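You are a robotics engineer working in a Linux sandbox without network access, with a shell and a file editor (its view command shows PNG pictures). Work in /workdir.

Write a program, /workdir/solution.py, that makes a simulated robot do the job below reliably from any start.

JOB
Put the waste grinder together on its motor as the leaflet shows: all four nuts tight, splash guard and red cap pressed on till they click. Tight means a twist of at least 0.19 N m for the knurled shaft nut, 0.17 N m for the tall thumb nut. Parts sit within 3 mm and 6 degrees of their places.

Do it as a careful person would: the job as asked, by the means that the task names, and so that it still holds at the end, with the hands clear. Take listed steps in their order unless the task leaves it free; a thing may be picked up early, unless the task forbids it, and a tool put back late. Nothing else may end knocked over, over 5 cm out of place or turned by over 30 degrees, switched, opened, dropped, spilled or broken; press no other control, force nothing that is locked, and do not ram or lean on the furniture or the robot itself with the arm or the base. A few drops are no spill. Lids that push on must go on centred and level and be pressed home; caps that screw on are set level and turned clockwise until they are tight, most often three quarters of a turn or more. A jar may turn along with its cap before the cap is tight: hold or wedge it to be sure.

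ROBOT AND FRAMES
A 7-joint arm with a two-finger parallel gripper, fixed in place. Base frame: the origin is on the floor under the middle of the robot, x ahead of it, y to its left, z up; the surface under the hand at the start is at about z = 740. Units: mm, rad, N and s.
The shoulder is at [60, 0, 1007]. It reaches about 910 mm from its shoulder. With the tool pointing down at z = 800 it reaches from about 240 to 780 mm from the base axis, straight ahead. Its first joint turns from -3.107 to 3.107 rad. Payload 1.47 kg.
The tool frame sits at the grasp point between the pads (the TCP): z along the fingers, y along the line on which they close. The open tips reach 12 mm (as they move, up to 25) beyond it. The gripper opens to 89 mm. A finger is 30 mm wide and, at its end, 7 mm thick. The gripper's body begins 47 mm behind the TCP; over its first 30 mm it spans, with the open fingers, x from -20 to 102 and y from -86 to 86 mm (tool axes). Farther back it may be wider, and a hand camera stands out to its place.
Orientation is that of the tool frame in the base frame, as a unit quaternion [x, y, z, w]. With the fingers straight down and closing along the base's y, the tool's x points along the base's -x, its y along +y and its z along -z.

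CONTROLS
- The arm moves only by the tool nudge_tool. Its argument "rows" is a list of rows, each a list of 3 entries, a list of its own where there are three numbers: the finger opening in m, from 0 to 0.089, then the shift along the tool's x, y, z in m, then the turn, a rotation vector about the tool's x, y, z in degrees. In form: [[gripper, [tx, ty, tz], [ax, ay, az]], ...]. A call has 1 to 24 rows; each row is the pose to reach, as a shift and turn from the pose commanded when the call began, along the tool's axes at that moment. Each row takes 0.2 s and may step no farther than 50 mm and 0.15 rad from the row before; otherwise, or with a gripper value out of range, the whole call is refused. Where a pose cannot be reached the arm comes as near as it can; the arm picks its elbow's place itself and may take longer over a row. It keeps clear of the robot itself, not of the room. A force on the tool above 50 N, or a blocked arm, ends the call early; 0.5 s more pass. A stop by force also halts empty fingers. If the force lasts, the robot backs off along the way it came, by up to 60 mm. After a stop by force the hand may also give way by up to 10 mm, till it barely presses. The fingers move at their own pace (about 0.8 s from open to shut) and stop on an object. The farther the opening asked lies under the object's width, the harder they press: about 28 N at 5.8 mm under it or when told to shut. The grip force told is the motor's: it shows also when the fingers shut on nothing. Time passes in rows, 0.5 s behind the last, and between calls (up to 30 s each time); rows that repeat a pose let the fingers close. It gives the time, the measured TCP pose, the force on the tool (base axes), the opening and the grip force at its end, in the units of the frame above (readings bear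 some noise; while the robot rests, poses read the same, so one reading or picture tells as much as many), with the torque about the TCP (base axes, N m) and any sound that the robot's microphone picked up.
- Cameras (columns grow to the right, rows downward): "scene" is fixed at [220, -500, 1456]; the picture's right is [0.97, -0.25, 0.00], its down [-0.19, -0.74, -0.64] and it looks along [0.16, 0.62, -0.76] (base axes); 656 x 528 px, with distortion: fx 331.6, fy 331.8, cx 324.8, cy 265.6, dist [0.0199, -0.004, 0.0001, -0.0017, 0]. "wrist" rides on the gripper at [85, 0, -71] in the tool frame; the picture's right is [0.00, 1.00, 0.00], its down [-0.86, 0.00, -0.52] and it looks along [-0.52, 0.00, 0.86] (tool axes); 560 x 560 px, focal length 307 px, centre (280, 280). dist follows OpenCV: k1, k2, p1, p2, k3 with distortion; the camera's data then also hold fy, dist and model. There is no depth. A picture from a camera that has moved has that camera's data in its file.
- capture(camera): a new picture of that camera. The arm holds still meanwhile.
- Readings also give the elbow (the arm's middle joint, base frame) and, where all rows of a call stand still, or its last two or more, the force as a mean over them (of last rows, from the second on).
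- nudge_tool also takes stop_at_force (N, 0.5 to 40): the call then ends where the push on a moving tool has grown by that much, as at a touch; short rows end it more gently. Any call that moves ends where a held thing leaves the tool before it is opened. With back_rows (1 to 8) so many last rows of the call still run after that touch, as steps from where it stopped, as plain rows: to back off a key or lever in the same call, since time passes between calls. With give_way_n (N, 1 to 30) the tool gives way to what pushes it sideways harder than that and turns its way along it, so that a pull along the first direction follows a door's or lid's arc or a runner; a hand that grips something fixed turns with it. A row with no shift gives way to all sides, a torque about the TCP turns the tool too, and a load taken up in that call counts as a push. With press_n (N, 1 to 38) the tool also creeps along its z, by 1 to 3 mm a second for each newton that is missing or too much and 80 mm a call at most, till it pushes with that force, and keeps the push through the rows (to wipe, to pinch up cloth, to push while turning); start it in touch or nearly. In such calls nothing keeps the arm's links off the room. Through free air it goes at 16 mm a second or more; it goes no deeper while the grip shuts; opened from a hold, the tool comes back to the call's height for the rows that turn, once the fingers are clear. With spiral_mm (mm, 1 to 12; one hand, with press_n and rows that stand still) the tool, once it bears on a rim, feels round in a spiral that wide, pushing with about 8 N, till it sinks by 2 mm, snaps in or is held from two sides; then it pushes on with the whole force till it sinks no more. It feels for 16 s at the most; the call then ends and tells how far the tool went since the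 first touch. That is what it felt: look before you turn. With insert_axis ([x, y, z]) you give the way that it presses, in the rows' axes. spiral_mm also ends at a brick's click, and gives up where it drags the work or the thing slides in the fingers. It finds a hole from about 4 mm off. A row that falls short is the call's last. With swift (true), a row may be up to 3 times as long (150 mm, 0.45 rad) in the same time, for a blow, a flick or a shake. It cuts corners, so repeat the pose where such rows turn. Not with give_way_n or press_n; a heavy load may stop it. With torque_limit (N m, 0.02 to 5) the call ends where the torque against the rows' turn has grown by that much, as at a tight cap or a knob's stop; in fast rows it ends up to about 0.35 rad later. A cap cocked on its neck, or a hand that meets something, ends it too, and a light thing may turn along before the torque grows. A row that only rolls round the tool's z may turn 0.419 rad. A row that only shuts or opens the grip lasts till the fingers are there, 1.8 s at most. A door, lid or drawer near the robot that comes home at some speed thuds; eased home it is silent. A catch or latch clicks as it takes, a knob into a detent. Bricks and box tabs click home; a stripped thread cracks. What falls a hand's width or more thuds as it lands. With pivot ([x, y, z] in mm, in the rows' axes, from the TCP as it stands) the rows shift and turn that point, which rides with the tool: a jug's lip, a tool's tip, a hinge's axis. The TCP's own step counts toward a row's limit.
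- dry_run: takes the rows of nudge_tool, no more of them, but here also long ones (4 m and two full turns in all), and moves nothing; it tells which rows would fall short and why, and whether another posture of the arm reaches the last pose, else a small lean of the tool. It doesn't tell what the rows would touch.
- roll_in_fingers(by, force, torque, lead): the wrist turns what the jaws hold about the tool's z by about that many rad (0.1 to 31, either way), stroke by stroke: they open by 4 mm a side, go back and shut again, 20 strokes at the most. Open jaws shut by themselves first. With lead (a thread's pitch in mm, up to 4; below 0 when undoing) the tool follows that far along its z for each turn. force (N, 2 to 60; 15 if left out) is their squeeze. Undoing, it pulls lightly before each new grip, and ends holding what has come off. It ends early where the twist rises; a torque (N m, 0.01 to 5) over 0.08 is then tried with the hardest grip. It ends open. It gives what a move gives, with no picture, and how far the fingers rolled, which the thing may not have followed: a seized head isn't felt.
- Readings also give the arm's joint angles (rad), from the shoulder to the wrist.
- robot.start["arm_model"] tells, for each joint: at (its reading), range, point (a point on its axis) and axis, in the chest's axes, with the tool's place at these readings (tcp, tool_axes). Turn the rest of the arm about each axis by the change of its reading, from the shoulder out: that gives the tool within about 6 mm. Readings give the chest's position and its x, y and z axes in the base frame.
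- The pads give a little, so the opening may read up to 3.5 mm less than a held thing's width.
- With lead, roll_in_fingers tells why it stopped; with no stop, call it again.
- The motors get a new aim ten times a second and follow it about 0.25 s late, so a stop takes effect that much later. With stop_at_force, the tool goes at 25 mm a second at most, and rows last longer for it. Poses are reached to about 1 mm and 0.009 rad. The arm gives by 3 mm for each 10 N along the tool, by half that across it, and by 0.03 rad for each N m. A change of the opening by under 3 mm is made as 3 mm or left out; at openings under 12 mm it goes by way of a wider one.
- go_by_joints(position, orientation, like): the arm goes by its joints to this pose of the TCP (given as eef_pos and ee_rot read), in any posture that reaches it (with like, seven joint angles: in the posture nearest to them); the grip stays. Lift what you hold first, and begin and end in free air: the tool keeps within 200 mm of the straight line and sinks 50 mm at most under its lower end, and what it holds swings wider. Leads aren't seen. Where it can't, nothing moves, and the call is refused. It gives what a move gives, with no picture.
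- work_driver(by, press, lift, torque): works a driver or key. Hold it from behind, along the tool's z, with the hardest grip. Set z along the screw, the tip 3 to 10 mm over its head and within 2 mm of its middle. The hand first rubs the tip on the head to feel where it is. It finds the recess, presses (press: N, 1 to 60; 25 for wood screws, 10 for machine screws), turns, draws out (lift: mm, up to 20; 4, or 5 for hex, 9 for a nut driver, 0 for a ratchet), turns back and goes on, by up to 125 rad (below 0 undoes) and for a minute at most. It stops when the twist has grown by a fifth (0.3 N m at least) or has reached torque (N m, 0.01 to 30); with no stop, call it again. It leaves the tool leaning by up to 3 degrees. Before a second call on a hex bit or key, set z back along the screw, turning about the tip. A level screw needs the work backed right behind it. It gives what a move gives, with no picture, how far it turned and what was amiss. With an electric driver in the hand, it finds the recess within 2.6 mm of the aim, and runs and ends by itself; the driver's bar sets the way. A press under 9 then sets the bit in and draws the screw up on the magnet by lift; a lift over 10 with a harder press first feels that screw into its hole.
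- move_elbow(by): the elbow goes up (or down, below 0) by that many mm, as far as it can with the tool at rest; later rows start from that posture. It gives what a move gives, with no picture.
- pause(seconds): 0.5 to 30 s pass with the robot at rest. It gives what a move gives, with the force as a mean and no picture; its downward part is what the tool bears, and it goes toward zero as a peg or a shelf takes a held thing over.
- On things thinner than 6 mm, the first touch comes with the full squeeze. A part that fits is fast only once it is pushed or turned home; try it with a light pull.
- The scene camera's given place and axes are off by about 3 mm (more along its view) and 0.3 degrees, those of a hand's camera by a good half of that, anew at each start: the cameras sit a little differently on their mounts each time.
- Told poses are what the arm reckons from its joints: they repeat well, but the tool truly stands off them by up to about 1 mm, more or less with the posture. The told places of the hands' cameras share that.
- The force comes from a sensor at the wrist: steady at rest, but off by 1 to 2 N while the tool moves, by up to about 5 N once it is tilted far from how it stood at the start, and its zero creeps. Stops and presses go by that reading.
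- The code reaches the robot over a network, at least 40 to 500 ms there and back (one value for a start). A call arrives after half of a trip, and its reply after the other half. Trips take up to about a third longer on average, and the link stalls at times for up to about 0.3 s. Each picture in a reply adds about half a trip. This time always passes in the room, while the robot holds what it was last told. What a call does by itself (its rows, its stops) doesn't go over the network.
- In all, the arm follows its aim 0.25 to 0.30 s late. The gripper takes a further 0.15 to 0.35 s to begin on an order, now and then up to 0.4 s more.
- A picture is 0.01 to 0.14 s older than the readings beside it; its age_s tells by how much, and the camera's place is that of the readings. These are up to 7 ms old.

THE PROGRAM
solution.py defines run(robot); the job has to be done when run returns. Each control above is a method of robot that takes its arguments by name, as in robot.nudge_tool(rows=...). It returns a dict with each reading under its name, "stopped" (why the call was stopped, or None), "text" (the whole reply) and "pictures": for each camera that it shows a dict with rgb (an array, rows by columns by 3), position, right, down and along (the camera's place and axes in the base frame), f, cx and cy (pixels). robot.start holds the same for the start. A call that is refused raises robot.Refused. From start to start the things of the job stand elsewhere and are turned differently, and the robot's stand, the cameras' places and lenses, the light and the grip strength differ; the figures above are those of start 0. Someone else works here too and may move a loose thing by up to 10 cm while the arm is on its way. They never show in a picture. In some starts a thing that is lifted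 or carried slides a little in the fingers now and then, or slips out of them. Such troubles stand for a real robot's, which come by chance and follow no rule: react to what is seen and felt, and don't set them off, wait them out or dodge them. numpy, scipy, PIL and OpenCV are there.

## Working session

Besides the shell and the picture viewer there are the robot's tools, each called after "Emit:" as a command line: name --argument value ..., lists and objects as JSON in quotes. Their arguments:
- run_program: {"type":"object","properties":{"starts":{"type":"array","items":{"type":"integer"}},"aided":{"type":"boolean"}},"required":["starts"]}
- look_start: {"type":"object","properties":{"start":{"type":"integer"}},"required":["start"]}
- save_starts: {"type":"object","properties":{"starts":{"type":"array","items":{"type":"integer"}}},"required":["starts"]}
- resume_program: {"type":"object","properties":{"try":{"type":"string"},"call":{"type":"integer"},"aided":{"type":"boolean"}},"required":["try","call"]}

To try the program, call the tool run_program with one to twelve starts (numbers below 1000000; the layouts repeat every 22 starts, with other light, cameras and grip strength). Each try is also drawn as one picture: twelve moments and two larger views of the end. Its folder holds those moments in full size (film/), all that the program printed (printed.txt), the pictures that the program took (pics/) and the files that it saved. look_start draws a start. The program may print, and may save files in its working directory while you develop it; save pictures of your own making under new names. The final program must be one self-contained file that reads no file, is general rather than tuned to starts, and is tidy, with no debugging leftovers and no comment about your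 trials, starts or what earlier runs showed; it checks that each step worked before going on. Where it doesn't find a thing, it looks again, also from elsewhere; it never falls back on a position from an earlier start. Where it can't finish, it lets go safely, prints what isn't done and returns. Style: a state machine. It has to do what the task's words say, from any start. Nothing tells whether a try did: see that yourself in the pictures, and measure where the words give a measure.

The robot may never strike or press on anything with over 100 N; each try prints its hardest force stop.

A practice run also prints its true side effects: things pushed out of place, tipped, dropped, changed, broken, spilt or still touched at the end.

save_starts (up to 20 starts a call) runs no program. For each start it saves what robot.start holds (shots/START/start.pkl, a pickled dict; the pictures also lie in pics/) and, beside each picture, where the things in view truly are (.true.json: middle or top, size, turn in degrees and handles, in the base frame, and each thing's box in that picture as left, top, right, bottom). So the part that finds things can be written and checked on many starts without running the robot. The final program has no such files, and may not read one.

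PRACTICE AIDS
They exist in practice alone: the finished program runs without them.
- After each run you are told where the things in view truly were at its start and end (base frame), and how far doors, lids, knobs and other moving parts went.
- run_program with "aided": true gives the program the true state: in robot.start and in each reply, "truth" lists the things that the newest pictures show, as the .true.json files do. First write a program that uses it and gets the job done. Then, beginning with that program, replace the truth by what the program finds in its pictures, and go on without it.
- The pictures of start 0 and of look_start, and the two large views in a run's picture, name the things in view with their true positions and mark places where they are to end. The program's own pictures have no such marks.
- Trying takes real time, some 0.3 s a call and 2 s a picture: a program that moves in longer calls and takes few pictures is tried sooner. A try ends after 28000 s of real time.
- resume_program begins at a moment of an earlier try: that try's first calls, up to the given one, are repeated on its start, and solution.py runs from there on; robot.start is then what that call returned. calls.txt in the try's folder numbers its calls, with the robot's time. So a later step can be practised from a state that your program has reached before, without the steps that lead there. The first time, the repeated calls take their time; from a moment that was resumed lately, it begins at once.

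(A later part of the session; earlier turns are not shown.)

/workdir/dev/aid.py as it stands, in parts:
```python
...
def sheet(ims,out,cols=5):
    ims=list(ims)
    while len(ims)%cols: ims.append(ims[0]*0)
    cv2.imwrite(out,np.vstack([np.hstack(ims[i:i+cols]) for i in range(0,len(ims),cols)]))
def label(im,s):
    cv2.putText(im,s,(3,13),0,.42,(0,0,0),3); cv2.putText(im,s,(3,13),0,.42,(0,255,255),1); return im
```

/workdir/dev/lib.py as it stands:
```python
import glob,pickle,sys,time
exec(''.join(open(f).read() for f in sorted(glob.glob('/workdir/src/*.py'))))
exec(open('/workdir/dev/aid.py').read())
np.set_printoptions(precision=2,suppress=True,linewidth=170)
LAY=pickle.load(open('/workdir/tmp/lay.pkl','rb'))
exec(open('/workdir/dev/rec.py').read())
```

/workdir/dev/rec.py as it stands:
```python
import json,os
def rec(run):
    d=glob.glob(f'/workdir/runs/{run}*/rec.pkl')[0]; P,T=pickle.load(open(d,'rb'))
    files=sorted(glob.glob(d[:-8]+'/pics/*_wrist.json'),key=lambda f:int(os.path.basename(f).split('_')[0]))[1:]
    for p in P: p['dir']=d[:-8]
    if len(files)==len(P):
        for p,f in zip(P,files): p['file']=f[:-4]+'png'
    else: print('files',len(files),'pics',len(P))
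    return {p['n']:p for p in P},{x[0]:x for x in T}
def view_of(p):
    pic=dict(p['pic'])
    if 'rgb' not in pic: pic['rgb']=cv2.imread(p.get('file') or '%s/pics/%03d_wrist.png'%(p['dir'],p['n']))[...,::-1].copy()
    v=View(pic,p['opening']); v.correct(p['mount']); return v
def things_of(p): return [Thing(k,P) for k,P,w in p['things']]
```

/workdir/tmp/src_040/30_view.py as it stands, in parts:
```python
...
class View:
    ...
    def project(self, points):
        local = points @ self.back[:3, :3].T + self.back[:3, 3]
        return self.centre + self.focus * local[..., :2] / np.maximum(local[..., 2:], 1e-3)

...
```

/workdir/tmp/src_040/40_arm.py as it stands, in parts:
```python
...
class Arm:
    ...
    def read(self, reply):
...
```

Emit:
run_program --starts '[156,157,158,160,161,162,163,164,165,167,177,181]'

```text
start 156: the program ran to its end; ended at 1767 s after 1093 calls; force stops 0; side effects: sd thumb2 on the floor; picture: runs/043_start156/film.png
truly, at the start (base frame, mm): shaft seal middle [329.0, 266.0, 744.0], turned 47.0 degrees; shaft spacer middle [378.0, 236.0, 745.0], turned -125.0 degrees; spinning plate middle [581.0, 199.0, 748.0], turned 150.0 degrees; swivel lug middle [348.0, 202.0, 746.0], turned -77.0 degrees; swivel lug middle [411.0, 279.0, 746.0], turned 13.0 degrees; grind ring middle [709.0, 285.0, 760.0], turned -128.0 degrees; grinder hopper middle [306.0, 611.0, 781.0], turned 66.0 degrees; knurled shaft nut middle [585.0, 432.0, 748.0], turned -32.0 degrees; tall thumb nut middle [295.0, 352.0, 750.0], turned 171.0 degrees; tall thumb nut middle [529.0, 306.0, 750.0], turned 137.0 degrees; tall thumb nut middle [540.0, 69.0, 750.0], turned -136.0 degrees; splash guard middle [163.0, 462.0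, 748.0], turned -77.0 degrees; inlet cap middle [246.0, 406.0, 749.0], turned 34.0 degrees; nut holder middle [462.0, 144.0, 751.0], turned -45.0 degrees; grinder motor middle [430.0, 430.0, 814.0], turned -45.0 degrees
truly, at the end (base frame, mm): spinning plate middle [419.0, 420.0, 870.0], turned 135.0 degrees; swivel lug middle [446.0, 393.0, 870.0], turned -45.0 degrees; grind ring middle [419.0, 420.0, 863.0], turned -71.0 degrees; grinder hopper middle [424.0, 425.0, 896.0], turned -45.0 degrees; knurled shaft nut middle [419.0, 419.0, 886.0], turned 57.0 degrees; tall thumb nut middle [477.0, 477.0, 888.0], turned 28.0 degrees; tall thumb nut middle [345.0, 454.0, 888.0], turned -21.0 degrees; tall thumb nut middle [673.0, 2.0, 10.0], turned -118.0 degrees; splash guard middle [163.0, 462.0, 748.0], turned -77.0 degrees; inlet cap middle [246.0, 406.0, 749.0], turned 34.0 degrees; grinder motor middle [430.0, 430.0, 814.0], turned -45.0 degrees; leaflet middle [656.0, 643.0, 873.0], turned -41.0 degrees
Trouble: stopped on the way: stopped in row 5: the held thing left the tool; the commanded pose is now the measured one
Trouble: no thumb nut is to be seen
Trouble: no thumb nut is to be seen
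Trouble: no thumb nut is to be seen
Trouble: no thumb nut is to be seen
Trouble: no thumb nut is to be seen
Trouble: no thumb nut is to be seen
Trouble: no thumb nut is to be seen
Trouble: no thumb nut is to be seen
Trouble: no thumb nut is to be seen
Trouble: no thumb nut is to be seen
Trouble: no thumb nut is to be seen
Trouble: no thumb nut is to be seen
Trouble: no thumb nut is to be seen
Trouble: no thumb nut is to be seen
Not done: thumb nut, guard, cap

start 157: the program ran to its end; ended at 1618 s after 759 calls; force stops 0; side effects: none; picture: runs/043_start157/film.png
truly, at the start (base frame, mm): shaft seal middle [310.0, 183.0, 744.0], turned -11.0 degrees; shaft spacer middle [321.0, 279.0, 745.0], turned 95.0 degrees; spinning plate middle [444.0, -57.0, 748.0], turned -91.0 degrees; swivel lug middle [290.0, 379.0, 746.0], turned -95.0 degrees; swivel lug middle [369.0, 199.0, 746.0], turned 8.0 degrees; grind ring middle [608.0, -79.0, 760.0], turned -113.0 degrees; grinder hopper middle [577.0, 396.0, 781.0], turned -78.0 degrees; knurled shaft nut middle [621.0, 33.0, 748.0], turned -59.0 degrees; tall thumb nut middle [328.0, 67.0, 750.0], turned -168.0 degrees; tall thumb nut middle [342.0, -206.0, 750.0], turned 168.0 degrees; tall thumb nut middle [260.0, -202.0, 750.0], turned -99.0 degrees; splash guard middle [379.0, 403.0, 748.0], turned 39.0 degrees; inlet cap middle [363.0, 18.0, 749.0], turned 8.0 degrees; resin cartridge middle [573.0, -265.0, 795.0], turned -90.0 degrees; nut holder middle [328.0, -75.0, 751.0], turned -90.0 degrees; inlet elbow middle [455.0, -270.0, 755.0], turned -90.0 degrees
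truly, at the end (base frame, mm): spinning plate middle [494.0, 150.0, 870.0], turned -89.0 degrees; swivel lug middle [493.0, 188.0, 870.0], turned 93.0 degrees; swivel lug middle [494.0, 113.0, 870.0], turned -92.0 degrees; grinder hopper middle [501.0, 150.0, 896.0], turned -90.0 degrees; knurled shaft nut middle [493.0, 150.0, 886.0], turned -27.0 degrees; tall thumb nut middle [465.0, 227.0, 888.0], turned 68.0 degrees; tall thumb nut middle [575.0, 150.0, 888.0], turned -35.0 degrees; tall thumb nut middle [465.0, 73.0, 888.0], turned 62.0 degrees; splash guard middle [494.0, 150.0, 935.0], turned 40.0 degrees; inlet cap middle [428.0, 150.0, 923.0], turned -66.0 degrees; grinder motor middle [508.0, 150.0, 814.0], turned -90.0 degrees; nut holder middle [326.0, -74.0, 751.0], turned -92.0 degrees; leaflet middle [800.0, 225.0, 873.0], turned -93.0 degrees
The grinder is together.

start 158: the program ran to its end; ended at 1355 s after 753 calls; force stops 0; side effects: none; picture: runs/043_start158/film.png
truly, at the start (base frame, mm): shaft seal middle [286.0, 420.0, 744.0], turned -50.0 degrees; shaft spacer middle [338.0, 148.0, 745.0], turned -109.0 degrees; spinning plate middle [470.0, 66.0, 748.0], turned 0.0 degrees; swivel lug middle [372.0, 210.0, 746.0], turned -81.0 degrees; grind ring middle [608.0, -37.0, 760.0], turned -104.0 degrees; grinder hopper middle [596.0, 463.0, 781.0], turned 5.0 degrees; knurled shaft nut middle [267.0, 51.0, 748.0], turned 97.0 degrees; tall thumb nut middle [350.0, 289.0, 750.0], turned 28.0 degrees; tall thumb nut middle [374.0, 216.0, 760.0], turned 87.0 degrees; tall thumb nut middle [481.0, -65.0, 751.0], turned -39.0 degrees; splash guard middle [398.0, 486.0, 748.0], turned -62.0 degrees;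 inlet cap middle [632.0, 193.0, 749.0], turned -29.0 degrees; inlet elbow middle [455.0, -170.0, 755.0], turned -90.0 degrees; resin cartridge middle [573.0, -165.0, 795.0], turned -90.0 degrees; housing seal middle [333.0, -175.0, 743.0], turned -90.0 degrees; nut holder middle [328.0, 25.0, 751.0], turned -90.0 degrees
truly, at the end (base frame, mm): spinning plate middle [493.0, 250.0, 870.0], turned 91.0 degrees; swivel lug middle [494.0, 212.0, 870.0], turned -93.0 degrees; swivel lug middle [493.0, 287.0, 870.0], turned 92.0 degrees; grinder hopper middle [501.0, 249.0, 896.0], turned -90.0 degrees; knurled shaft nut middle [493.0, 250.0, 886.0], turned 179.0 degrees; tall thumb nut middle [575.0, 250.0, 888.0], turned -1.0 degrees; tall thumb nut middle [465.0, 327.0, 888.0], turned 38.0 degrees; tall thumb nut middle [465.0, 173.0, 888.0], turned -22.0 degrees; splash guard middle [494.0, 249.0, 935.0], turned -76.0 degrees; inlet cap middle [428.0, 249.0, 923.0], turned -28.0 degrees; grinder motor middle [508.0, 250.0, 814.0], turned -90.0 degrees; nut holder middle [328.0, 24.0, 751.0], turned -91.0 degrees; leaflet middle [824.0, 286.0, 873.0], turned -93.0 degrees
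The grinder is together.

start 160: the program ran to its end; ended at 1410 s after 680 calls; force stops 0; side effects: none; picture: runs/043_start160/film.png
truly, at the start (base frame, mm): shaft seal middle [560.0, -83.0, 744.0], turned -76.0 degrees; shaft spacer middle [755.0, 69.0, 745.0], turned -79.0 degrees; spinning plate middle [529.0, -201.0, 748.0], turned 72.0 degrees; swivel lug middle [410.0, 4.0, 746.0], turned -16.0 degrees; swivel lug middle [426.0, -277.0, 746.0], turned 151.0 degrees; grind ring middle [709.0, -227.0, 760.0], turned -18.0 degrees; grinder hopper middle [664.0, 261.0, 781.0], turned -86.0 degrees; knurled shaft nut middle [395.0, 63.0, 748.0], turned 68.0 degrees; tall thumb nut middle [495.0, 32.0, 750.0], turned 154.0 degrees; tall thumb nut middle [461.0, 163.0, 751.0], turned 144.0 degrees; tall thumb nut middle [382.0, -181.0, 750.0], turned -58.0 degrees; splash guard middle [477.0, 308.0, 748.0], turned 75.0 degrees; inlet cap middle [412.0, 143.0, 749.0], turned -6.0 degrees
truly, at the end (base frame, mm): spinning plate middle [589.0, 52.0, 870.0], turned 92.0 degrees; swivel lug middle [588.0, 90.0, 870.0], turned 92.0 degrees; swivel lug middle [591.0, 15.0, 870.0], turned -85.0 degrees; grinder hopper middle [597.0, 53.0, 896.0], turned -87.0 degrees; knurled shaft nut middle [589.0, 52.0, 886.0], turned 131.0 degrees; tall thumb nut middle [565.0, -26.0, 888.0], turned 58.0 degrees; tall thumb nut middle [671.0, 56.0, 888.0], turned -17.0 degrees; tall thumb nut middle [557.0, 128.0, 888.0], turned -65.0 degrees; splash guard middle [590.0, 52.0, 935.0], turned 62.0 degrees; inlet cap middle [524.0, 49.0, 923.0], turned -34.0 degrees; grinder motor middle [604.0, 53.0, 814.0], turned -87.0 degrees; nut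 holder middle [429.0, -175.0, 751.0], turned -91.0 degrees; leaflet middle [915.0, 7.0, 873.0], turned -87.0 degrees
The grinder is together.

start 161: the program ran to its end; ended at 1210 s after 760 calls; force stops 0; side effects: none; picture: runs/043_start161/film.png
truly, at the start (base frame, mm): shaft seal middle [379.0, 483.0, 744.0], turned 13.0 degrees; spinning plate middle [474.0, 40.0, 748.0], turned -178.0 degrees; swivel lug middle [378.0, 72.0, 746.0], turned 66.0 degrees; swivel lug middle [505.0, 137.0, 746.0], turned -35.0 degrees; grind ring middle [611.0, 159.0, 760.0], turned 179.0 degrees; grinder hopper middle [552.0, 587.0, 781.0], turned -26.0 degrees; knurled shaft nut middle [325.0, 274.0, 748.0], turned 147.0 degrees; tall thumb nut middle [330.0, 22.0, 750.0], turned 114.0 degrees; tall thumb nut middle [357.0, 376.0, 750.0], turned -114.0 degrees; tall thumb nut middle [385.0, 135.0, 751.0], turned -153.0 degrees; splash guard middle [354.0, 592.0, 748.0], turned -179.0 degrees; inlet cap middle [616.0, 318.0, 749.0], turned 128.0 degrees; grinder motor middle [507.0, 350.0, 814.0], turned -90.0 degrees; nut holder middle [328.0, 125.0, 751.0], turned -90.0 degrees; leaflet middle [822.0, 326.0, 873.0], turned -86.0 degrees
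truly, at the end (base frame, mm): spinning plate middle [493.0, 351.0, 870.0], turned -88.0 degrees; swivel lug middle [492.0, 388.0, 870.0], turned 93.0 degrees; grind ring middle [493.0, 350.0, 863.0], turned -122.0 degrees; grinder hopper middle [501.0, 351.0, 896.0], turned -90.0 degrees; knurled shaft nut middle [493.0, 350.0, 886.0], turned 163.0 degrees; tall thumb nut middle [464.0, 274.0, 888.0], turned 86.0 degrees; tall thumb nut middle [575.0, 350.0, 888.0], turned -109.0 degrees; tall thumb nut middle [466.0, 428.0, 888.0], turned 69.0 degrees; splash guard middle [494.0, 351.0, 935.0], turned 164.0 degrees; inlet cap middle [428.0, 351.0, 923.0], turned 173.0 degrees; grinder motor middle [508.0, 350.0, 814.0], turned -91.0 degrees; nut holder middle [324.0, 124.0, 751.0], turned -91.0 degrees; leaflet middle [822.0, 326.0, 873.0], turned -86.0 degrees
The grinder is together.

start 162: the program ran to its end; ended at 1292 s after 721 calls; force stops 0; side effects: none; picture: runs/043_start162/film.png
truly, at the start (base frame, mm): shaft seal middle [291.0, 169.0, 744.0], turned 142.0 degrees; shaft spacer middle [463.0, 238.0, 745.0], turned -89.0 degrees; spinning plate middle [462.0, -285.0, 748.0], turned 7.0 degrees; swivel lug middle [452.0, 170.0, 746.0], turned -25.0 degrees; swivel lug middle [359.0, -97.0, 746.0], turned -51.0 degrees; grind ring middle [600.0, -196.0, 760.0], turned 178.0 degrees; grinder hopper middle [585.0, 232.0, 781.0], turned 1.0 degrees; knurled shaft nut middle [397.0, 75.0, 748.0], turned -100.0 degrees; tall thumb nut middle [300.0, -7.0, 750.0], turned 143.0 degrees; tall thumb nut middle [342.0, -325.0, 750.0], turned 151.0 degrees; tall thumb nut middle [479.0, -176.0, 750.0], turned -177.0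 degrees; splash guard middle [350.0, 272.0, 748.0], turned 179.0 degrees; inlet cap middle [327.0, 109.0, 749.0], turned -99.0 degrees; grinder motor middle [507.0, 0.0, 814.0], turned -90.0 degrees
truly, at the end (base frame, mm): spinning plate middle [493.0, 0.0, 870.0], turned 90.0 degrees; swivel lug middle [493.0, -38.0, 870.0], turned -90.0 degrees; swivel lug middle [492.0, 38.0, 870.0], turned 92.0 degrees; grinder hopper middle [500.0, 0.0, 896.0], turned -89.0 degrees; knurled shaft nut middle [492.0, 0.0, 886.0], turned 24.0 degrees; tall thumb nut middle [463.0, 76.0, 888.0], turned -78.0 degrees; tall thumb nut middle [574.0, 1.0, 888.0], turned 8.0 degrees; tall thumb nut middle [466.0, -78.0, 888.0], turned 77.0 degrees; splash guard middle [492.0, 0.0, 935.0], turned 164.0 degrees; inlet cap middle [426.0, -1.0, 923.0], turned -114.0 degrees; grinder motor middle [507.0, 0.0, 814.0], turned -89.0 degrees; nut holder middle [328.0, -223.0, 751.0], turned -90.0 degrees; leaflet middle [803.0, -121.0, 873.0], turned -86.0 degrees
The grinder is together.

start 163: the program ran to its end; ended at 1286 s after 703 calls; force stops 0; side effects: none; picture: runs/043_start163/film.png
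truly, at the start (base frame, mm): shaft seal middle [332.0, 345.0, 744.0], turned -143.0 degrees; shaft spacer middle [460.0, 638.0, 745.0], turned 80.0 degrees; spinning plate middle [494.0, 303.0, 748.0], turned -48.0 degrees; swivel lug middle [134.0, 443.0, 746.0], turned 27.0 degrees; swivel lug middle [257.0, 340.0, 746.0], turned -16.0 degrees; grind ring middle [664.0, 367.0, 760.0], turned -35.0 degrees; grinder hopper middle [256.0, 703.0, 781.0], turned -42.0 degrees; knurled shaft nut middle [481.0, 579.0, 748.0], turned -107.0 degrees; tall thumb nut middle [170.0, 389.0, 750.0], turned 152.0 degrees; tall thumb nut middle [542.0, 195.0, 750.0], turned 178.0 degrees; tall thumb nut middle [587.0, 459.0, 750.0], turned -166.0 degrees; splash guard middle [142.0, 586.0, 748.0], turned -68.0 degrees; inlet cap middle [230.0, 459.0, 749.0], turned -43.0 degrees
truly, at the end (base frame, mm): spinning plate middle [349.0, 490.0, 870.0], turned -47.0 degrees; swivel lug middle [375.0, 462.0, 870.0], turned -46.0 degrees; swivel lug middle [323.0, 517.0, 870.0], turned 135.0 degrees; grind ring middle [349.0, 491.0, 863.0], turned 10.0 degrees; grinder hopper middle [355.0, 496.0, 896.0], turned -45.0 degrees; knurled shaft nut middle [349.0, 490.0, 886.0], turned -62.0 degrees; tall thumb nut middle [407.0, 548.0, 888.0], turned -21.0 degrees; tall thumb nut middle [383.0, 416.0, 888.0], turned 42.0 degrees; tall thumb nut middle [274.0, 525.0, 888.0], turned 118.0 degrees; splash guard middle [349.0, 491.0, 935.0], turned -98.0 degrees; inlet cap middle [303.0, 444.0, 923.0], turned -179.0 degrees; grinder motor middle [359.0, 500.0, 814.0], turned -45.0 degrees; nut holder middle [390.0, 213.0, 751.0], turned -45.0 degrees; leaflet middle [635.0, 669.0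, 873.0], turned -46.0 degrees
The grinder is together.

start 164: the program ran to its end; ended at 1516 s after 837 calls; force stops 0; side effects: none; picture: runs/043_start164/film.png
truly, at the start (base frame, mm): shaft seal middle [168.0, 366.0, 744.0], turned -18.0 degrees; shaft spacer middle [270.0, 349.0, 745.0], turned -36.0 degrees; spinning plate middle [524.0, 175.0, 748.0], turned -31.0 degrees; swivel lug middle [275.0, 288.0, 746.0], turned -113.0 degrees; swivel lug middle [276.0, 435.0, 746.0], turned 128.0 degrees; grind ring middle [607.0, 290.0, 760.0], turned 133.0 degrees; grinder hopper middle [333.0, 560.0, 781.0], turned -49.0 degrees; knurled shaft nut middle [409.0, 210.0, 748.0], turned 96.0 degrees; tall thumb nut middle [599.0, 53.0, 750.0], turned -120.0 degrees; tall thumb nut middle [367.0, 124.0, 750.0], turned -76.0 degrees; tall thumb nut middle [350.0, 227.0, 751.0], turned 151.0 degrees; splash guard middle [81.0, 439.0, 748.0], turned 18.0 degrees; inlet cap middle [538.0, 429.0, 749.0], turned 61.0 degrees; grinder motor middle [430.0, 359.0, 814.0], turned -45.0 degrees
truly, at the end (base frame, mm): spinning plate middle [420.0, 349.0, 870.0], turned -47.0 degrees; swivel lug middle [445.0, 322.0, 870.0], turned -48.0 degrees; swivel lug middle [394.0, 376.0, 870.0], turned 134.0 degrees; grinder hopper middle [426.0, 355.0, 896.0], turned -45.0 degrees; knurled shaft nut middle [420.0, 349.0, 886.0], turned 106.0 degrees; tall thumb nut middle [345.0, 383.0, 888.0], turned 27.0 degrees; tall thumb nut middle [478.0, 407.0, 888.0], turned 56.0 degrees; tall thumb nut middle [454.0, 274.0, 888.0], turned 178.0 degrees; splash guard middle [420.0, 350.0, 935.0], turned 76.0 degrees; inlet cap middle [374.0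, 303.0, 923.0], turned -44.0 degrees; grinder motor middle [430.0, 359.0, 814.0], turned -45.0 degrees; nut holder middle [461.0, 73.0, 751.0], turned -46.0 degrees; leaflet middle [724.0, 501.0, 873.0], turned -46.0 degrees
Trouble: stopped while lifting: stopped in row 5: the held thing left the tool; the commanded pose is now the measured one
Trouble: the thumb nut met something on its way down
The grinder is together.

start 165: the program ran to its end; ended at 1112 s after 613 calls; force stops 0; side effects: none; picture: runs/043_start165/film.png
truly, at the start (base frame, mm): shaft seal middle [321.0, 437.0, 744.0], turned 25.0 degrees; shaft spacer middle [500.0, 460.0, 745.0], turned -158.0 degrees; spinning plate middle [537.0, 351.0, 748.0], turned 39.0 degrees; swivel lug middle [168.0, 492.0, 746.0], turned -10.0 degrees; swivel lug middle [545.0, 177.0, 746.0], turned -65.0 degrees; grind ring middle [655.0, 487.0, 760.0], turned -35.0 degrees; grinder hopper middle [321.0, 768.0, 781.0], turned -160.0 degrees; knurled shaft nut middle [281.0, 539.0, 748.0], turned 123.0 degrees; tall thumb nut middle [216.0, 540.0, 750.0], turned -52.0 degrees; tall thumb nut middle [586.0, 248.0, 750.0], turned 146.0 degrees; tall thumb nut middle [362.0, 337.0, 751.0], turned -73.0 degrees; splash guard middle [120.0, 627.0, 748.0], turned -43.0 degrees; inlet cap middle [229.0, 480.0, 749.0], turned 112.0 degrees
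truly, at the end (base frame, mm): shaft seal middle [419.0, 561.0, 847.0], turned -19.0 degrees; shaft spacer middle [419.0, 561.0, 857.0], turned 75.0 degrees; spinning plate middle [512.0, 423.0, 749.0], turned 33.0 degrees; swivel lug middle [168.0, 492.0, 746.0], turned -10.0 degrees; swivel lug middle [545.0, 177.0, 746.0], turned -65.0 degrees; grind ring middle [655.0, 487.0, 760.0], turned -35.0 degrees; grinder hopper middle [321.0, 768.0, 781.0], turned -160.0 degrees; knurled shaft nut middle [281.0, 539.0, 748.0], turned 123.0 degrees; tall thumb nut middle [216.0, 540.0, 750.0], turned -52.0 degrees; tall thumb nut middle [586.0, 248.0, 750.0], turned 146.0 degrees; tall thumb nut middle [362.0, 337.0, 751.0], turned -73.0 degrees; splash guard middle [120.0, 627.0, 748.0], turned -43.0 degrees; inlet cap middle [229.0, 480.0, 749.0], turned 112.0 degrees; grinder motor middle [430.0, 571.0, 814.0], turned -45.0 degrees; leaflet middle [654.0, 792.0, 873.0], turned -45.0 degrees
Trouble: stopped on the way: stopped in row 4: the held thing left the tool; the commanded pose is now the measured one
Trouble: no plate is to be seen
Trouble: no plate is to be seen
Trouble: no plate is to be seen
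Trouble: no way to take the plate
Trouble: no plate is to be seen
Trouble: no plate is to be seen
Trouble: no plate is to be seen
Trouble: no plate is to be seen
Trouble: no plate is to be seen
Trouble: no plate is to be seen
Trouble: no plate is to be seen
Trouble: no plate is to be seen
Trouble: no plate is to be seen
Trouble: no plate is to be seen
Not done: plate, lug, lug, shaft nut, ring, hopper, thumb nut, thumb nut, thumb nut, guard, cap

start 167: the program ran to its end; ended at 1389 s after 755 calls; force stops 0; side effects: none; picture: runs/043_start167/film.png
truly, at the start (base frame, mm): shaft seal middle [380.0, 240.0, 744.0], turned 148.0 degrees; shaft spacer middle [323.0, 230.0, 745.0], turned 30.0 degrees; spinning plate middle [501.0, 204.0, 748.0], turned -45.0 degrees; swivel lug middle [253.0, 330.0, 746.0], turned 40.0 degrees; swivel lug middle [303.0, 284.0, 746.0], turned 120.0 degrees; grind ring middle [616.0, 307.0, 760.0], turned 170.0 degrees; grinder hopper middle [287.0, 587.0, 781.0], turned -43.0 degrees; knurled shaft nut middle [537.0, 86.0, 748.0], turned 72.0 degrees; tall thumb nut middle [417.0, 139.0, 755.0], turned 72.0 degrees; tall thumb nut middle [646.0, 162.0, 751.0], turned 168.0 degrees; tall thumb nut middle [310.0, 180.0, 751.0], turned 99.0 degrees; splash guard middle [163.0, 410.0, 748.0], turned -27.0 degrees; inlet cap middle [234.0, 276.0, 749.0], turned -65.0 degrees; grinder motor middle [394.0, 394.0, 814.0], turned -45.0 degrees
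truly, at the end (base frame, mm): spinning plate middle [384.0, 384.0, 870.0], turned -48.0 degrees; swivel lug middle [359.0, 411.0, 870.0], turned 131.0 degrees; swivel lug middle [408.0, 356.0, 870.0], turned -50.0 degrees; grinder hopper middle [390.0, 389.0, 896.0], turned -46.0 degrees; knurled shaft nut middle [384.0, 384.0, 886.0], turned -170.0 degrees; tall thumb nut middle [310.0, 419.0, 888.0], turned 69.0 degrees; tall thumb nut middle [418.0, 310.0, 888.0], turned 128.0 degrees; tall thumb nut middle [442.0, 442.0, 888.0], turned 104.0 degrees; splash guard middle [385.0, 384.0, 935.0], turned -43.0 degrees; inlet cap middle [337.0, 338.0, 923.0], turned -93.0 degrees; grinder motor middle [394.0, 394.0, 814.0], turned -45.0 degrees; nut holder middle [420.0, 95.0, 751.0], turned -33.0 degrees; leaflet middle [524.0, 657.0, 873.0], turned -48.0 degrees
Trouble: the fingers met something by the thumb nut
The grinder is together.

start 177: the program ran to its end; ended at 1438 s after 807 calls; force stops 0; side effects: none; picture: runs/043_start177/film.png
truly, at the start (base frame, mm): shaft seal middle [365.0, 312.0, 744.0], turned 147.0 degrees; shaft spacer middle [545.0, 661.0, 745.0], turned 12.0 degrees; spinning plate middle [569.0, 373.0, 748.0], turned -151.0 degrees; swivel lug middle [388.0, 267.0, 746.0], turned -81.0 degrees; swivel lug middle [317.0, 369.0, 746.0], turned 93.0 degrees; grind ring middle [761.0, 413.0, 760.0], turned 30.0 degrees; grinder hopper middle [316.0, 685.0, 781.0], turned 44.0 degrees; knurled shaft nut middle [399.0, 397.0, 748.0], turned -91.0 degrees; tall thumb nut middle [644.0, 243.0, 750.0], turned -62.0 degrees; tall thumb nut middle [302.0, 442.0, 751.0], turned 21.0 degrees; tall thumb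 nut middle [729.0, 278.0, 751.0], turned -30.0 degrees; splash guard middle [160.0, 596.0, 748.0], turned 48.0 degrees; inlet cap middle [319.0, 495.0, 749.0], turned 128.0 degrees; grinder motor middle [465.0, 536.0, 814.0], turned -45.0 degrees
truly, at the end (base frame, mm): spinning plate middle [454.0, 525.0, 870.0], turned 136.0 degrees; swivel lug middle [428.0, 551.0, 870.0], turned 138.0 degrees; swivel lug middle [482.0, 499.0, 870.0], turned -45.0 degrees; grinder hopper middle [461.0, 530.0, 896.0], turned -45.0 degrees; knurled shaft nut middle [454.0, 525.0, 886.0], turned -91.0 degrees; tall thumb nut middle [380.0, 560.0, 888.0], turned 40.0 degrees; tall thumb nut middle [488.0, 450.0, 888.0], turned 5.0 degrees; splash guard middle [455.0, 525.0, 935.0], turned 0.0 degrees; inlet cap middle [408.0, 479.0, 923.0], turned -23.0 degrees; grinder motor middle [465.0, 535.0, 814.0], turned -46.0 degrees; nut holder middle [494.0, 249.0, 751.0], turned -44.0 degrees; leaflet middle [628.0, 792.0, 873.0], turned -50.0 degrees
The grinder is together.

start 181: the program ran to its end; ended at 2173 s after 1221 calls; force stops 0; side effects: sd thumb1 on the floor; picture: runs/043_start181/film.png
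truly, at the start (base frame, mm): shaft seal middle [445.0, 341.0, 744.0], turned -130.0 degrees; shaft spacer middle [265.0, 416.0, 745.0], turned -35.0 degrees; spinning plate middle [675.0, 315.0, 748.0], turned -32.0 degrees; swivel lug middle [629.0, 210.0, 746.0], turned 15.0 degrees; swivel lug middle [354.0, 420.0, 746.0], turned -108.0 degrees; grind ring middle [853.0, 337.0, 760.0], turned -50.0 degrees; grinder hopper middle [421.0, 646.0, 781.0], turned -41.0 degrees; knurled shaft nut middle [782.0, 234.0, 748.0], turned -100.0 degrees; tall thumb nut middle [423.0, 248.0, 750.0], turned -83.0 degrees; tall thumb nut middle [509.0, 297.0, 750.0], turned -122.0 degrees; tall thumb nut middle [624.0, 99.0, 750.0], turned 163.0 degrees; splash guard middle [292.0, 514.0, 748.0], turned 159.0 degrees; inlet cap middle [389.0, 450.0, 749.0], turned 141.0 degrees
truly, at the end (base frame, mm): spinning plate middle [525.0, 455.0, 870.0], turned -46.0 degrees; swivel lug middle [551.0, 428.0, 870.0], turned -45.0 degrees; grind ring middle [525.0, 455.0, 863.0], turned -22.0 degrees; grinder hopper middle [531.0, 460.0, 896.0], turned -45.0 degrees; knurled shaft nut middle [525.0, 455.0, 886.0], turned -12.0 degrees; tall thumb nut middle [584.0, 513.0, 888.0], turned -110.0 degrees; tall thumb nut middle [399.0, 223.0, 10.0], turned -95.0 degrees; tall thumb nut middle [451.0, 490.0, 888.0], turned -110.0 degrees; splash guard middle [292.0, 514.0, 748.0], turned 159.0 degrees; inlet cap middle [389.0, 450.0, 749.0], turned 141.0 degrees; grinder motor middle [536.0, 465.0, 814.0], turned -45.0 degrees; leaflet middle [713.0, 679.0, 873.0], turned -40.0 degrees
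Trouble: stopped while lifting: stopped in row 3: the held thing left the tool; the commanded pose is now the measured one
Trouble: no thumb nut is to be seen
Trouble: no thumb nut is to be seen
Trouble: no thumb nut is to be seen
Trouble: no thumb nut is to be seen
Trouble: no thumb nut is to be seen
Trouble: no thumb nut is to be seen
Trouble: no thumb nut is to be seen
Trouble: no thumb nut is to be seen
Trouble: no thumb nut is to be seen
Trouble: no thumb nut is to be seen
Trouble: no thumb nut is to be seen
Trouble: no thumb nut is to be seen
Trouble: no thumb nut is to be seen
Trouble: no thumb nut is to be seen
Trouble: no thumb nut is to be seen
Not done: thumb nut, guard, cap
```

```bash
cd /workdir; for s in 156 181 165; do echo "== $s"; grep -m1 -B9 -A5 "TROUBLE" runs/043_start$s/log.txt | cut -c1-190; done; grep -n "no way" -B6 runs/043_start165/log.txt | cut -c1-190; cat tmp/u7.py; cat tmp/t21.py
```

```text
== 156
 463 align     | base 0.83/27 [-0.8  1.5 -0.5]   
 465 seat     n1 over -0.0 dxy [ 0.2 -0.8] F [ 0.1 -0.6  1. ]  
      > 523 stopped in row 6: the torque grew by the amount asked; 
     tighten 1.00 turns 6.09 range -1.4 1.4 Mz [ 0.   -0.03  0.15  0.19  0.19  0.23  0.22  0.31] F [ 3.3 -1.4  0.3] maxF 4
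 535 plan     == thumb nut -> holder cost 8.6 lean 38 j7 2.4   (4s)
 535 size_up  0.74/217 [ 0.  0. -0.]   
 539 approach 0.76/198 off 10.9  top   
 545 grip     open 24.9 sq 28.1  
      > 551 stopped in row 5: the held thing left the tool; 
 548 carry    TROUBLE Trouble('stopped on the way: stopped in row 5: the held thing left the tool; the commanded pose is now the measured one') open 0.0 sq 19.1 F [-0.1 -1.1 -0.7]
      > 552 heard: thud, thud, thud
 552 recover   
     motor 0.66 fits 1 [ 0. -0. -0.] 1s
     motor 0.66 fits 18 [ 0. -0. -0.] 3s
 553 survey   gua74 hol75 cap82 lack ['thumb nut']  (18s)
== 181
 462 approach 0.67/202 off 12.0  top   
 468 grip     open 24.4 sq 27.6  
 476 align     | base 0.62/104 [ 1.   0.2 -0.2]   
 478 seat     n1 over -0.1 dxy [ 0.3 -0.3] F [1.1 0.3 1. ]  
 481 check    0.59/87 [-0.5 -0.1  0. ]   
 482 plan     == thumb nut -> motor cost 3.1 lean 0 j7 -0.1   
 482 approach 0.56/92 off 0.6  top   
 488 grip     open 24.7 sq 28.0  
      > 491 stopped in row 3: the held thing left the tool; 
 491 carry    TROUBLE Trouble('stopped while lifting: stopped in row 3: the held thing left the tool; the commanded pose is now the measured one') open 0.0 sq 15.7 F [0.3 0.5 0.1]
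      > 492 heard: thud, thud
 492 recover   
     motor 0.63 fits 1 [ 0.  0. -0.] 1s
     motor 0.63 fits 14 [ 0.  0. -0.] 2s
 493 survey   gua73 hol66 thu65 cap78 lack ['thumb nut']  (19s)
== 165
      > elbow 68 [ 0.61 -0.37] [ 0.61 -0.37]
      > 68 out of reach, approached as far as the arm can: row 1
  71 align     | base 0.59/569 [0.  0.2 0. ]   
  73 seat     n1 over 0.1 dxy [-0.4  0. ] F [ 0.2 -0.4  0.9]  
  76 check    0.78/59 [-0.7 -0.6  0. ]   
  77 plan     == plate -> motor cost 4.8 lean 0 j7 0.8   
  77 approach 0.70/314 off 0.0  top   
  83 grip     open 25.2 sq 28.1  
      > 90 heard: thud | stopped in row 4: the held thing left the tool; 
  86 carry    TROUBLE Trouble('stopped on the way: stopped in row 4: the held thing left the tool; the commanded pose is now the measured one') open 0.0 sq 22.6 F [ 0.1  0.  -0.2]
  91 recover   
     motor 0.58 fits 1 [0. 0. 0.] 1s
     motor 0.61 fits 41 [0. 0. 0.] 2s
  92 survey   hop63 rin53 gua59 hol63 thu70 thu62 thu62 cap67 sha65 lug71 lug60 lack ['plate']  (28s)
 128 plan     TROUBLE Trouble('no plate is to be seen') open 10.1 sq 0.1 F [ 0.2 -0.4  0. ]
38-     motor 0.66 fits 41 [0. 0. 0.] 2s
39- 164 survey   hop63 rin53 gua59 hol63 thu70 thu62 thu62 cap67 sha65 lug71 lug60 lack ['plate']  (28s)
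40- 200 plan     TROUBLE Trouble('no plate is to be seen') open 10.1 sq 0.1 F [ 0.  -0.2  0.4]
41- 200 recover   
42-     motor 0.58 fits 1 [0. 0. 0.] 1s
43- 200 survey   hop63 rin53 gua59 hol63 thu70 thu62 thu62 cap67 sha65 lug71 lug60 pla44 lack []  (9s)
44: 218 plan     TROUBLE Trouble('no way to take the plate') open 10.1 sq 0.1 F [ 0.1 -0.4  0.2]
exec(open('/workdir/dev/lib.py').read())
import re,os
for d in sorted(glob.glob(sys.argv[1])):
    if not os.path.exists(d+'/rec.pkl'): continue
    P,T=pickle.load(open(d+'/rec.pkl','rb')); T={x[0]:x for x in T}
    L=open(d+'/log.txt').read().splitlines()
    ev=[int(l.split()[1]) for l in L if 'left the tool' in l and l.strip().startswith('>')]
    G=[p for p in P if p['state']=='approach']
    print(d[-7:],'grips',len(G))
    for n in ev:
        g=[p for p in G if p['n']<n][-1]; x=T[n]
        if g['target'][0] in('guard','cap') and x[2][2,3]>900 and n-g['n']>8: continue
        nx=[p for p in P if p['n']>n and p['state']=='survey'][:9]
        seen={}
        for p in nx:
            for t in p['truth'] or []:
                if NAMES.get(t['name'])==g['target'][0]: seen[tuple(t['centre'])]=t.get('tilt')
        print('   ',n,g['target'][0],'from',g['target'][1][:2,3].round(),'stop at',(x[2][:3,3]-g['target'][1][:3,3]).round(),'lean %d'%math.degrees(math.acos(-g['tool'][2,2])),'now',[(list(map(int,k)),v) for k,v in seen.items()])
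exec(open('/workdir/dev/lib.py').read())
P,T=rec(sys.argv[1])
for a in sys.argv[2:]:
    lo,hi=map(int,a.split('-'))
    for n in range(lo,hi+1):
        if n in T: x=T[n]; print(n,x[1],x[2][:3,3].round(1),'aim-pose',(x[3]-x[2])[:3,3].round(1),'F',x[4],'M',x[5],x[6],x[7])
    print()
```

View /workdir/runs/043_start165/film.png

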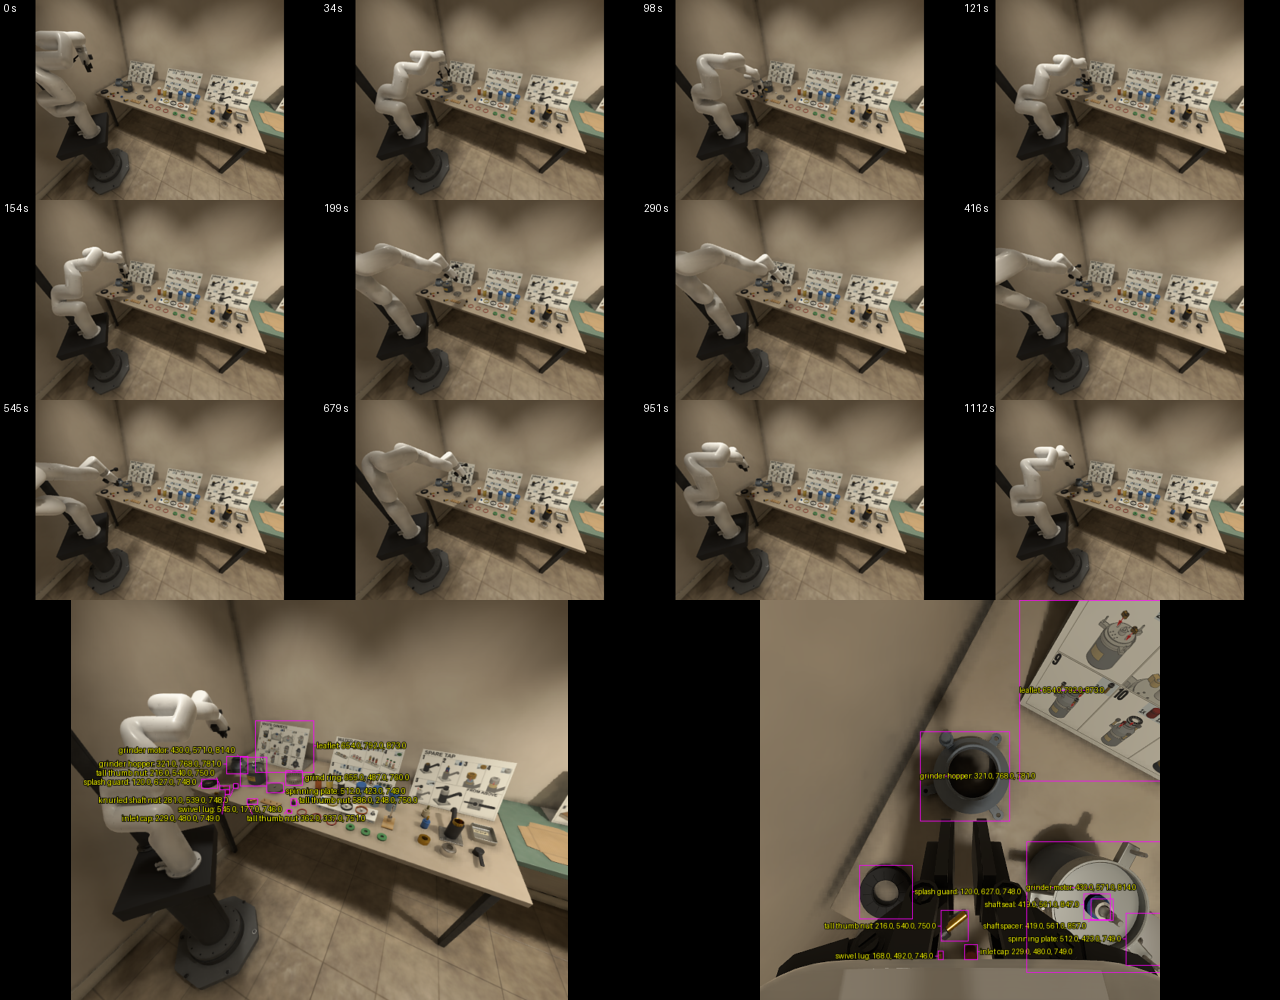

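```bash
cd /workdir && python - <<'E'
exec(open('/workdir/dev/lib.py').read())
P,T=rec('043_start165'); ims=[]
c=np.array([512,423,749.])
for n,p in P.items():
    if 92<n<220:
        v=view_of(p); u=v.project(c[None])[0]
        if 60<u[0]<500 and 60<u[1]<440 and v.free[int(u[1]),int(u[0])] and len(ims)<8:
            im=cv2.resize(v.rgb[int(u[1])-60:int(u[1])+60,int(u[0])-60:int(u[0])+60],(300,300),interpolation=cv2.INTER_CUBIC); ims.append(label(im,str(n)))
sheet(ims,'tmp/a.png',4)
E
python tmp/t21.py 043_start165 84-91; python tmp/t21.py 043_start156 545-552;  python tmp/t21.py 043_start181 488-492; python tmp/u7.py 'runs/04[03]_*' | grep -v "grips"; python tmp/u7.py 'runs/03[67]_*' | grep -v grips
```

```text
84 180.3 [538.8 351.8 771.3] aim-pose [-0.6 -0.4 15.2] F [0.  0.  0.2] M [ 0.01  0.   -0.01] 37.7 0.0
85 181.9 [538.7 351.6 771.8] aim-pose [-0.5 -0.2 -0.3] F [ 0.4 -0.1  0.4] M [-0.05  0.02  0.01] 25.2 28.1
86 183.5 [537.5 350.7 820.2] aim-pose [  0.7   0.7 -48.7] F [-0.4 -0.9 -2.9] M [0.09 0.   0.  ] 25.2 27.7
87 184.6 [535.3 366.6 821.8] aim-pose [  2.9 -15.2  -0.3] F [ 0.  -0.2 -2.2] M [0.04 0.01 0.  ] 25.2 27.8
88 186.3 [518.  425.  820.9] aim-pose [ 17.3 -58.5   0.6] F [ 0.3  0.1 -2.3] M [-0.01  0.05 -0.01] 25.2 27.9
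89 188.3 [517.1 425.  949.9] aim-pose [   0.5    0.1 -128.5] F [-0.3 -0.2 -2.9] M [ 0.03 -0.02 -0.01] 25.2 27.9
90 189.7 [497.1 465.4 951.5] aim-pose [ 20.5 -40.3  -1.3] F [ 0.1  0.  -0.2] M [0.02 0.02 0.  ] 0.0 22.6
91 191.0 [497.2 465.5 951.9] aim-pose [-0.1 -0.1 -0.4] F [ 0.2 -0.1  0. ] M [0.01 0.04 0.  ] 10.1 0.2

545 969.5 [529.   93.6 788. ] aim-pose [-1.3 -1.7 20. ] F [ 0.2 -1.   0. ] M [0.1  0.03 0.02] 40.3 0.0
546 970.7 [528.7  93.1 773. ] aim-pose [-0.1  0.3 15. ] F [ 0.3 -0.6  0.1] M [0.08 0.05 0.  ] 40.3 0.1
547 972.0 [528.6  93.4 773. ] aim-pose [ 0. -0.  0.] F [ 0.4 -0.8  0.6] M [ 0.11  0.09 -0.01] 24.9 28.1
548 973.5 [528.5  92.5 823.3] aim-pose [  0.1   0.9 -50.3] F [ 0.8 -0.6 -0.7] M [ 0.05  0.1  -0.05] 24.9 28.2
549 975.5 [538.2  71.2 826.6] aim-pose [-9.6 22.2 -3.6] F [ 0.6 -1.5  0.1] M [ 0.23  0.07 -0.03] 24.9 27.7
550 977.8 [532.   68.6 835.1] aim-pose [ 6.3  2.5 -8.4] F [-0.1 -1.3 -0.5] M [ 0.17  0.   -0.02] 24.9 28.4
551 979.3 [523.2  78.4 840.3] aim-pose [ 8.5 -9.5 -4.7] F [-0.1 -1.1 -0.7] M [ 0.1   0.06 -0.06] 0.0 19.1
552 980.6 [523.5  78.5 840.8] aim-pose [-0.3 -0.1 -0.5] F [-0.2 -1.7 -0.2] M [ 0.2   0.   -0.08] 10.1 0.0

488 1020.5 [535.6 211.4 831.2] aim-pose [ 0.4  0.2 20.5] F [ 0.2  0.5 -0.1] M [-0.07  0.04  0.02] 41.1 0.1
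489 1021.8 [536.3 211.1 816.5] aim-pose [-0.2 -0.1 15.2] F [0.2 0.3 0. ] M [-0.05  0.03  0.02] 41.1 0.0
490 1023.1 [536.2 211.2 816.6] aim-pose [-0.1 -0.2  0.1] F [-0.1  0.4  0.2] M [-0.04  0.01  0.01] 24.7 28.0
491 1024.7 [536.1 210.9 866.7] aim-pose [ -0.    0.1 -50. ] F [0.3 0.5 0.1] M [-0.08  0.05  0.01] 0.0 15.7
492 1026.0 [536.3 211.  867.2] aim-pose [-0.2 -0.1 -0.5] F [0.2 0.3 0.3] M [-0.05  0.03  0.01] 9.9 0.0

    340 thumb nut from [386. 150.] stop at [ 38. 226. 277.] lean 0 now []
    597 thumb nut from [626. 179.] stop at [-44. -13.  75.] lean 14 now []
    549 thumb nut from [567. 306.] stop at [-41. -34.  76.] lean 21 now []
    601 thumb nut from [248. 467.] stop at [-41. -30.  54.] lean 8 now []
    197 lug from [531. -68.] stop at [ 18.  91. 159.] lean 0 now []
    277 shaft nut from [340. 258.] stop at [ 84. -20. 207.] lean 0 now []
    336 thumb nut from [ 329. -325.] stop at [-9. 25. 81.] lean 23 now []
    551 thumb nut from [549.  44.] stop at [-26.  34.  93.] lean 38 now []
    104 lug from [276. 290.] stop at [ 22.  19. 206.] lean 0 now []
    636 thumb nut from [333. 206.] stop at [-114.  243.   99.] lean 18 now []
    90 plate from [536. 351.] stop at [-39. 114. 212.] lean 0 now []
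    491 thumb nut from [536. 212.] stop at [  0.  -1. 118.] lean 0 now []
    109 lug from [541. 180.] stop at [ 2.  1. 78.] lean 0 now []
    410 thumb nut from [241. 549.] stop at [ 33. -39. 172.] lean 30 now []
    129 lug from [344. 343.] stop at [-174.   90.   59.] lean 6 now []
    272 ring from [606. -78.] stop at [  1.  54. 121.] lean 0 now []
    254 ring from [850. 337.] stop at [-38.  40.  85.] lean 38 now []
    284 ring from [852. 334.] stop at [-47. -78. 110.] lean 37 now []
    435 thumb nut from [586. 431.] stop at [-143. -212.   87.] lean 0 now []
    773 guard from [118. 624.] stop at [125.  -8. 179.] lean 0 now []
    838 cap from [228. 477.] stop at [ 28.  19. 154.] lean 0 now []
    536 thumb nut from [121. 418.] stop at [ 32.  34. 142.] lean 15 now []
    587 thumb nut from [445. 323.] stop at [-11. -51.  56.] lean 23 now []
    513 thumb nut from [ 564. -230.] stop at [-13.  44.  72.] lean 0 now []
    136 lug from [ 418. -140.] stop at [ 19.  22. 205.] lean 0 now []
    368 hopper from [551. 253.] stop at [  1. -40. 114.] lean 0 now []
    369 hopper from [551. 253.] stop at [  1. -40. 121.] lean 0 now []
    50 seal from [327. 265.] stop at [ 93. 154. 149.] lean 0 now []
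    78 seal from [419. 418.] stop at [  1.   2. 103.] lean 0 now []
    130 spacer from [376. 235.] stop at [ 30.  61. 171.] lean 8 now []
    87 spacer from [232. 425.] stop at [ 2.  2. 59.] lean 7 now []
    682 thumb nut from [236. 472.] stop at [ 17. -54.  76.] lean 8 now []
    740 thumb nut from [431. 104.] stop at [26. 93. 98.] lean 0 now []
```

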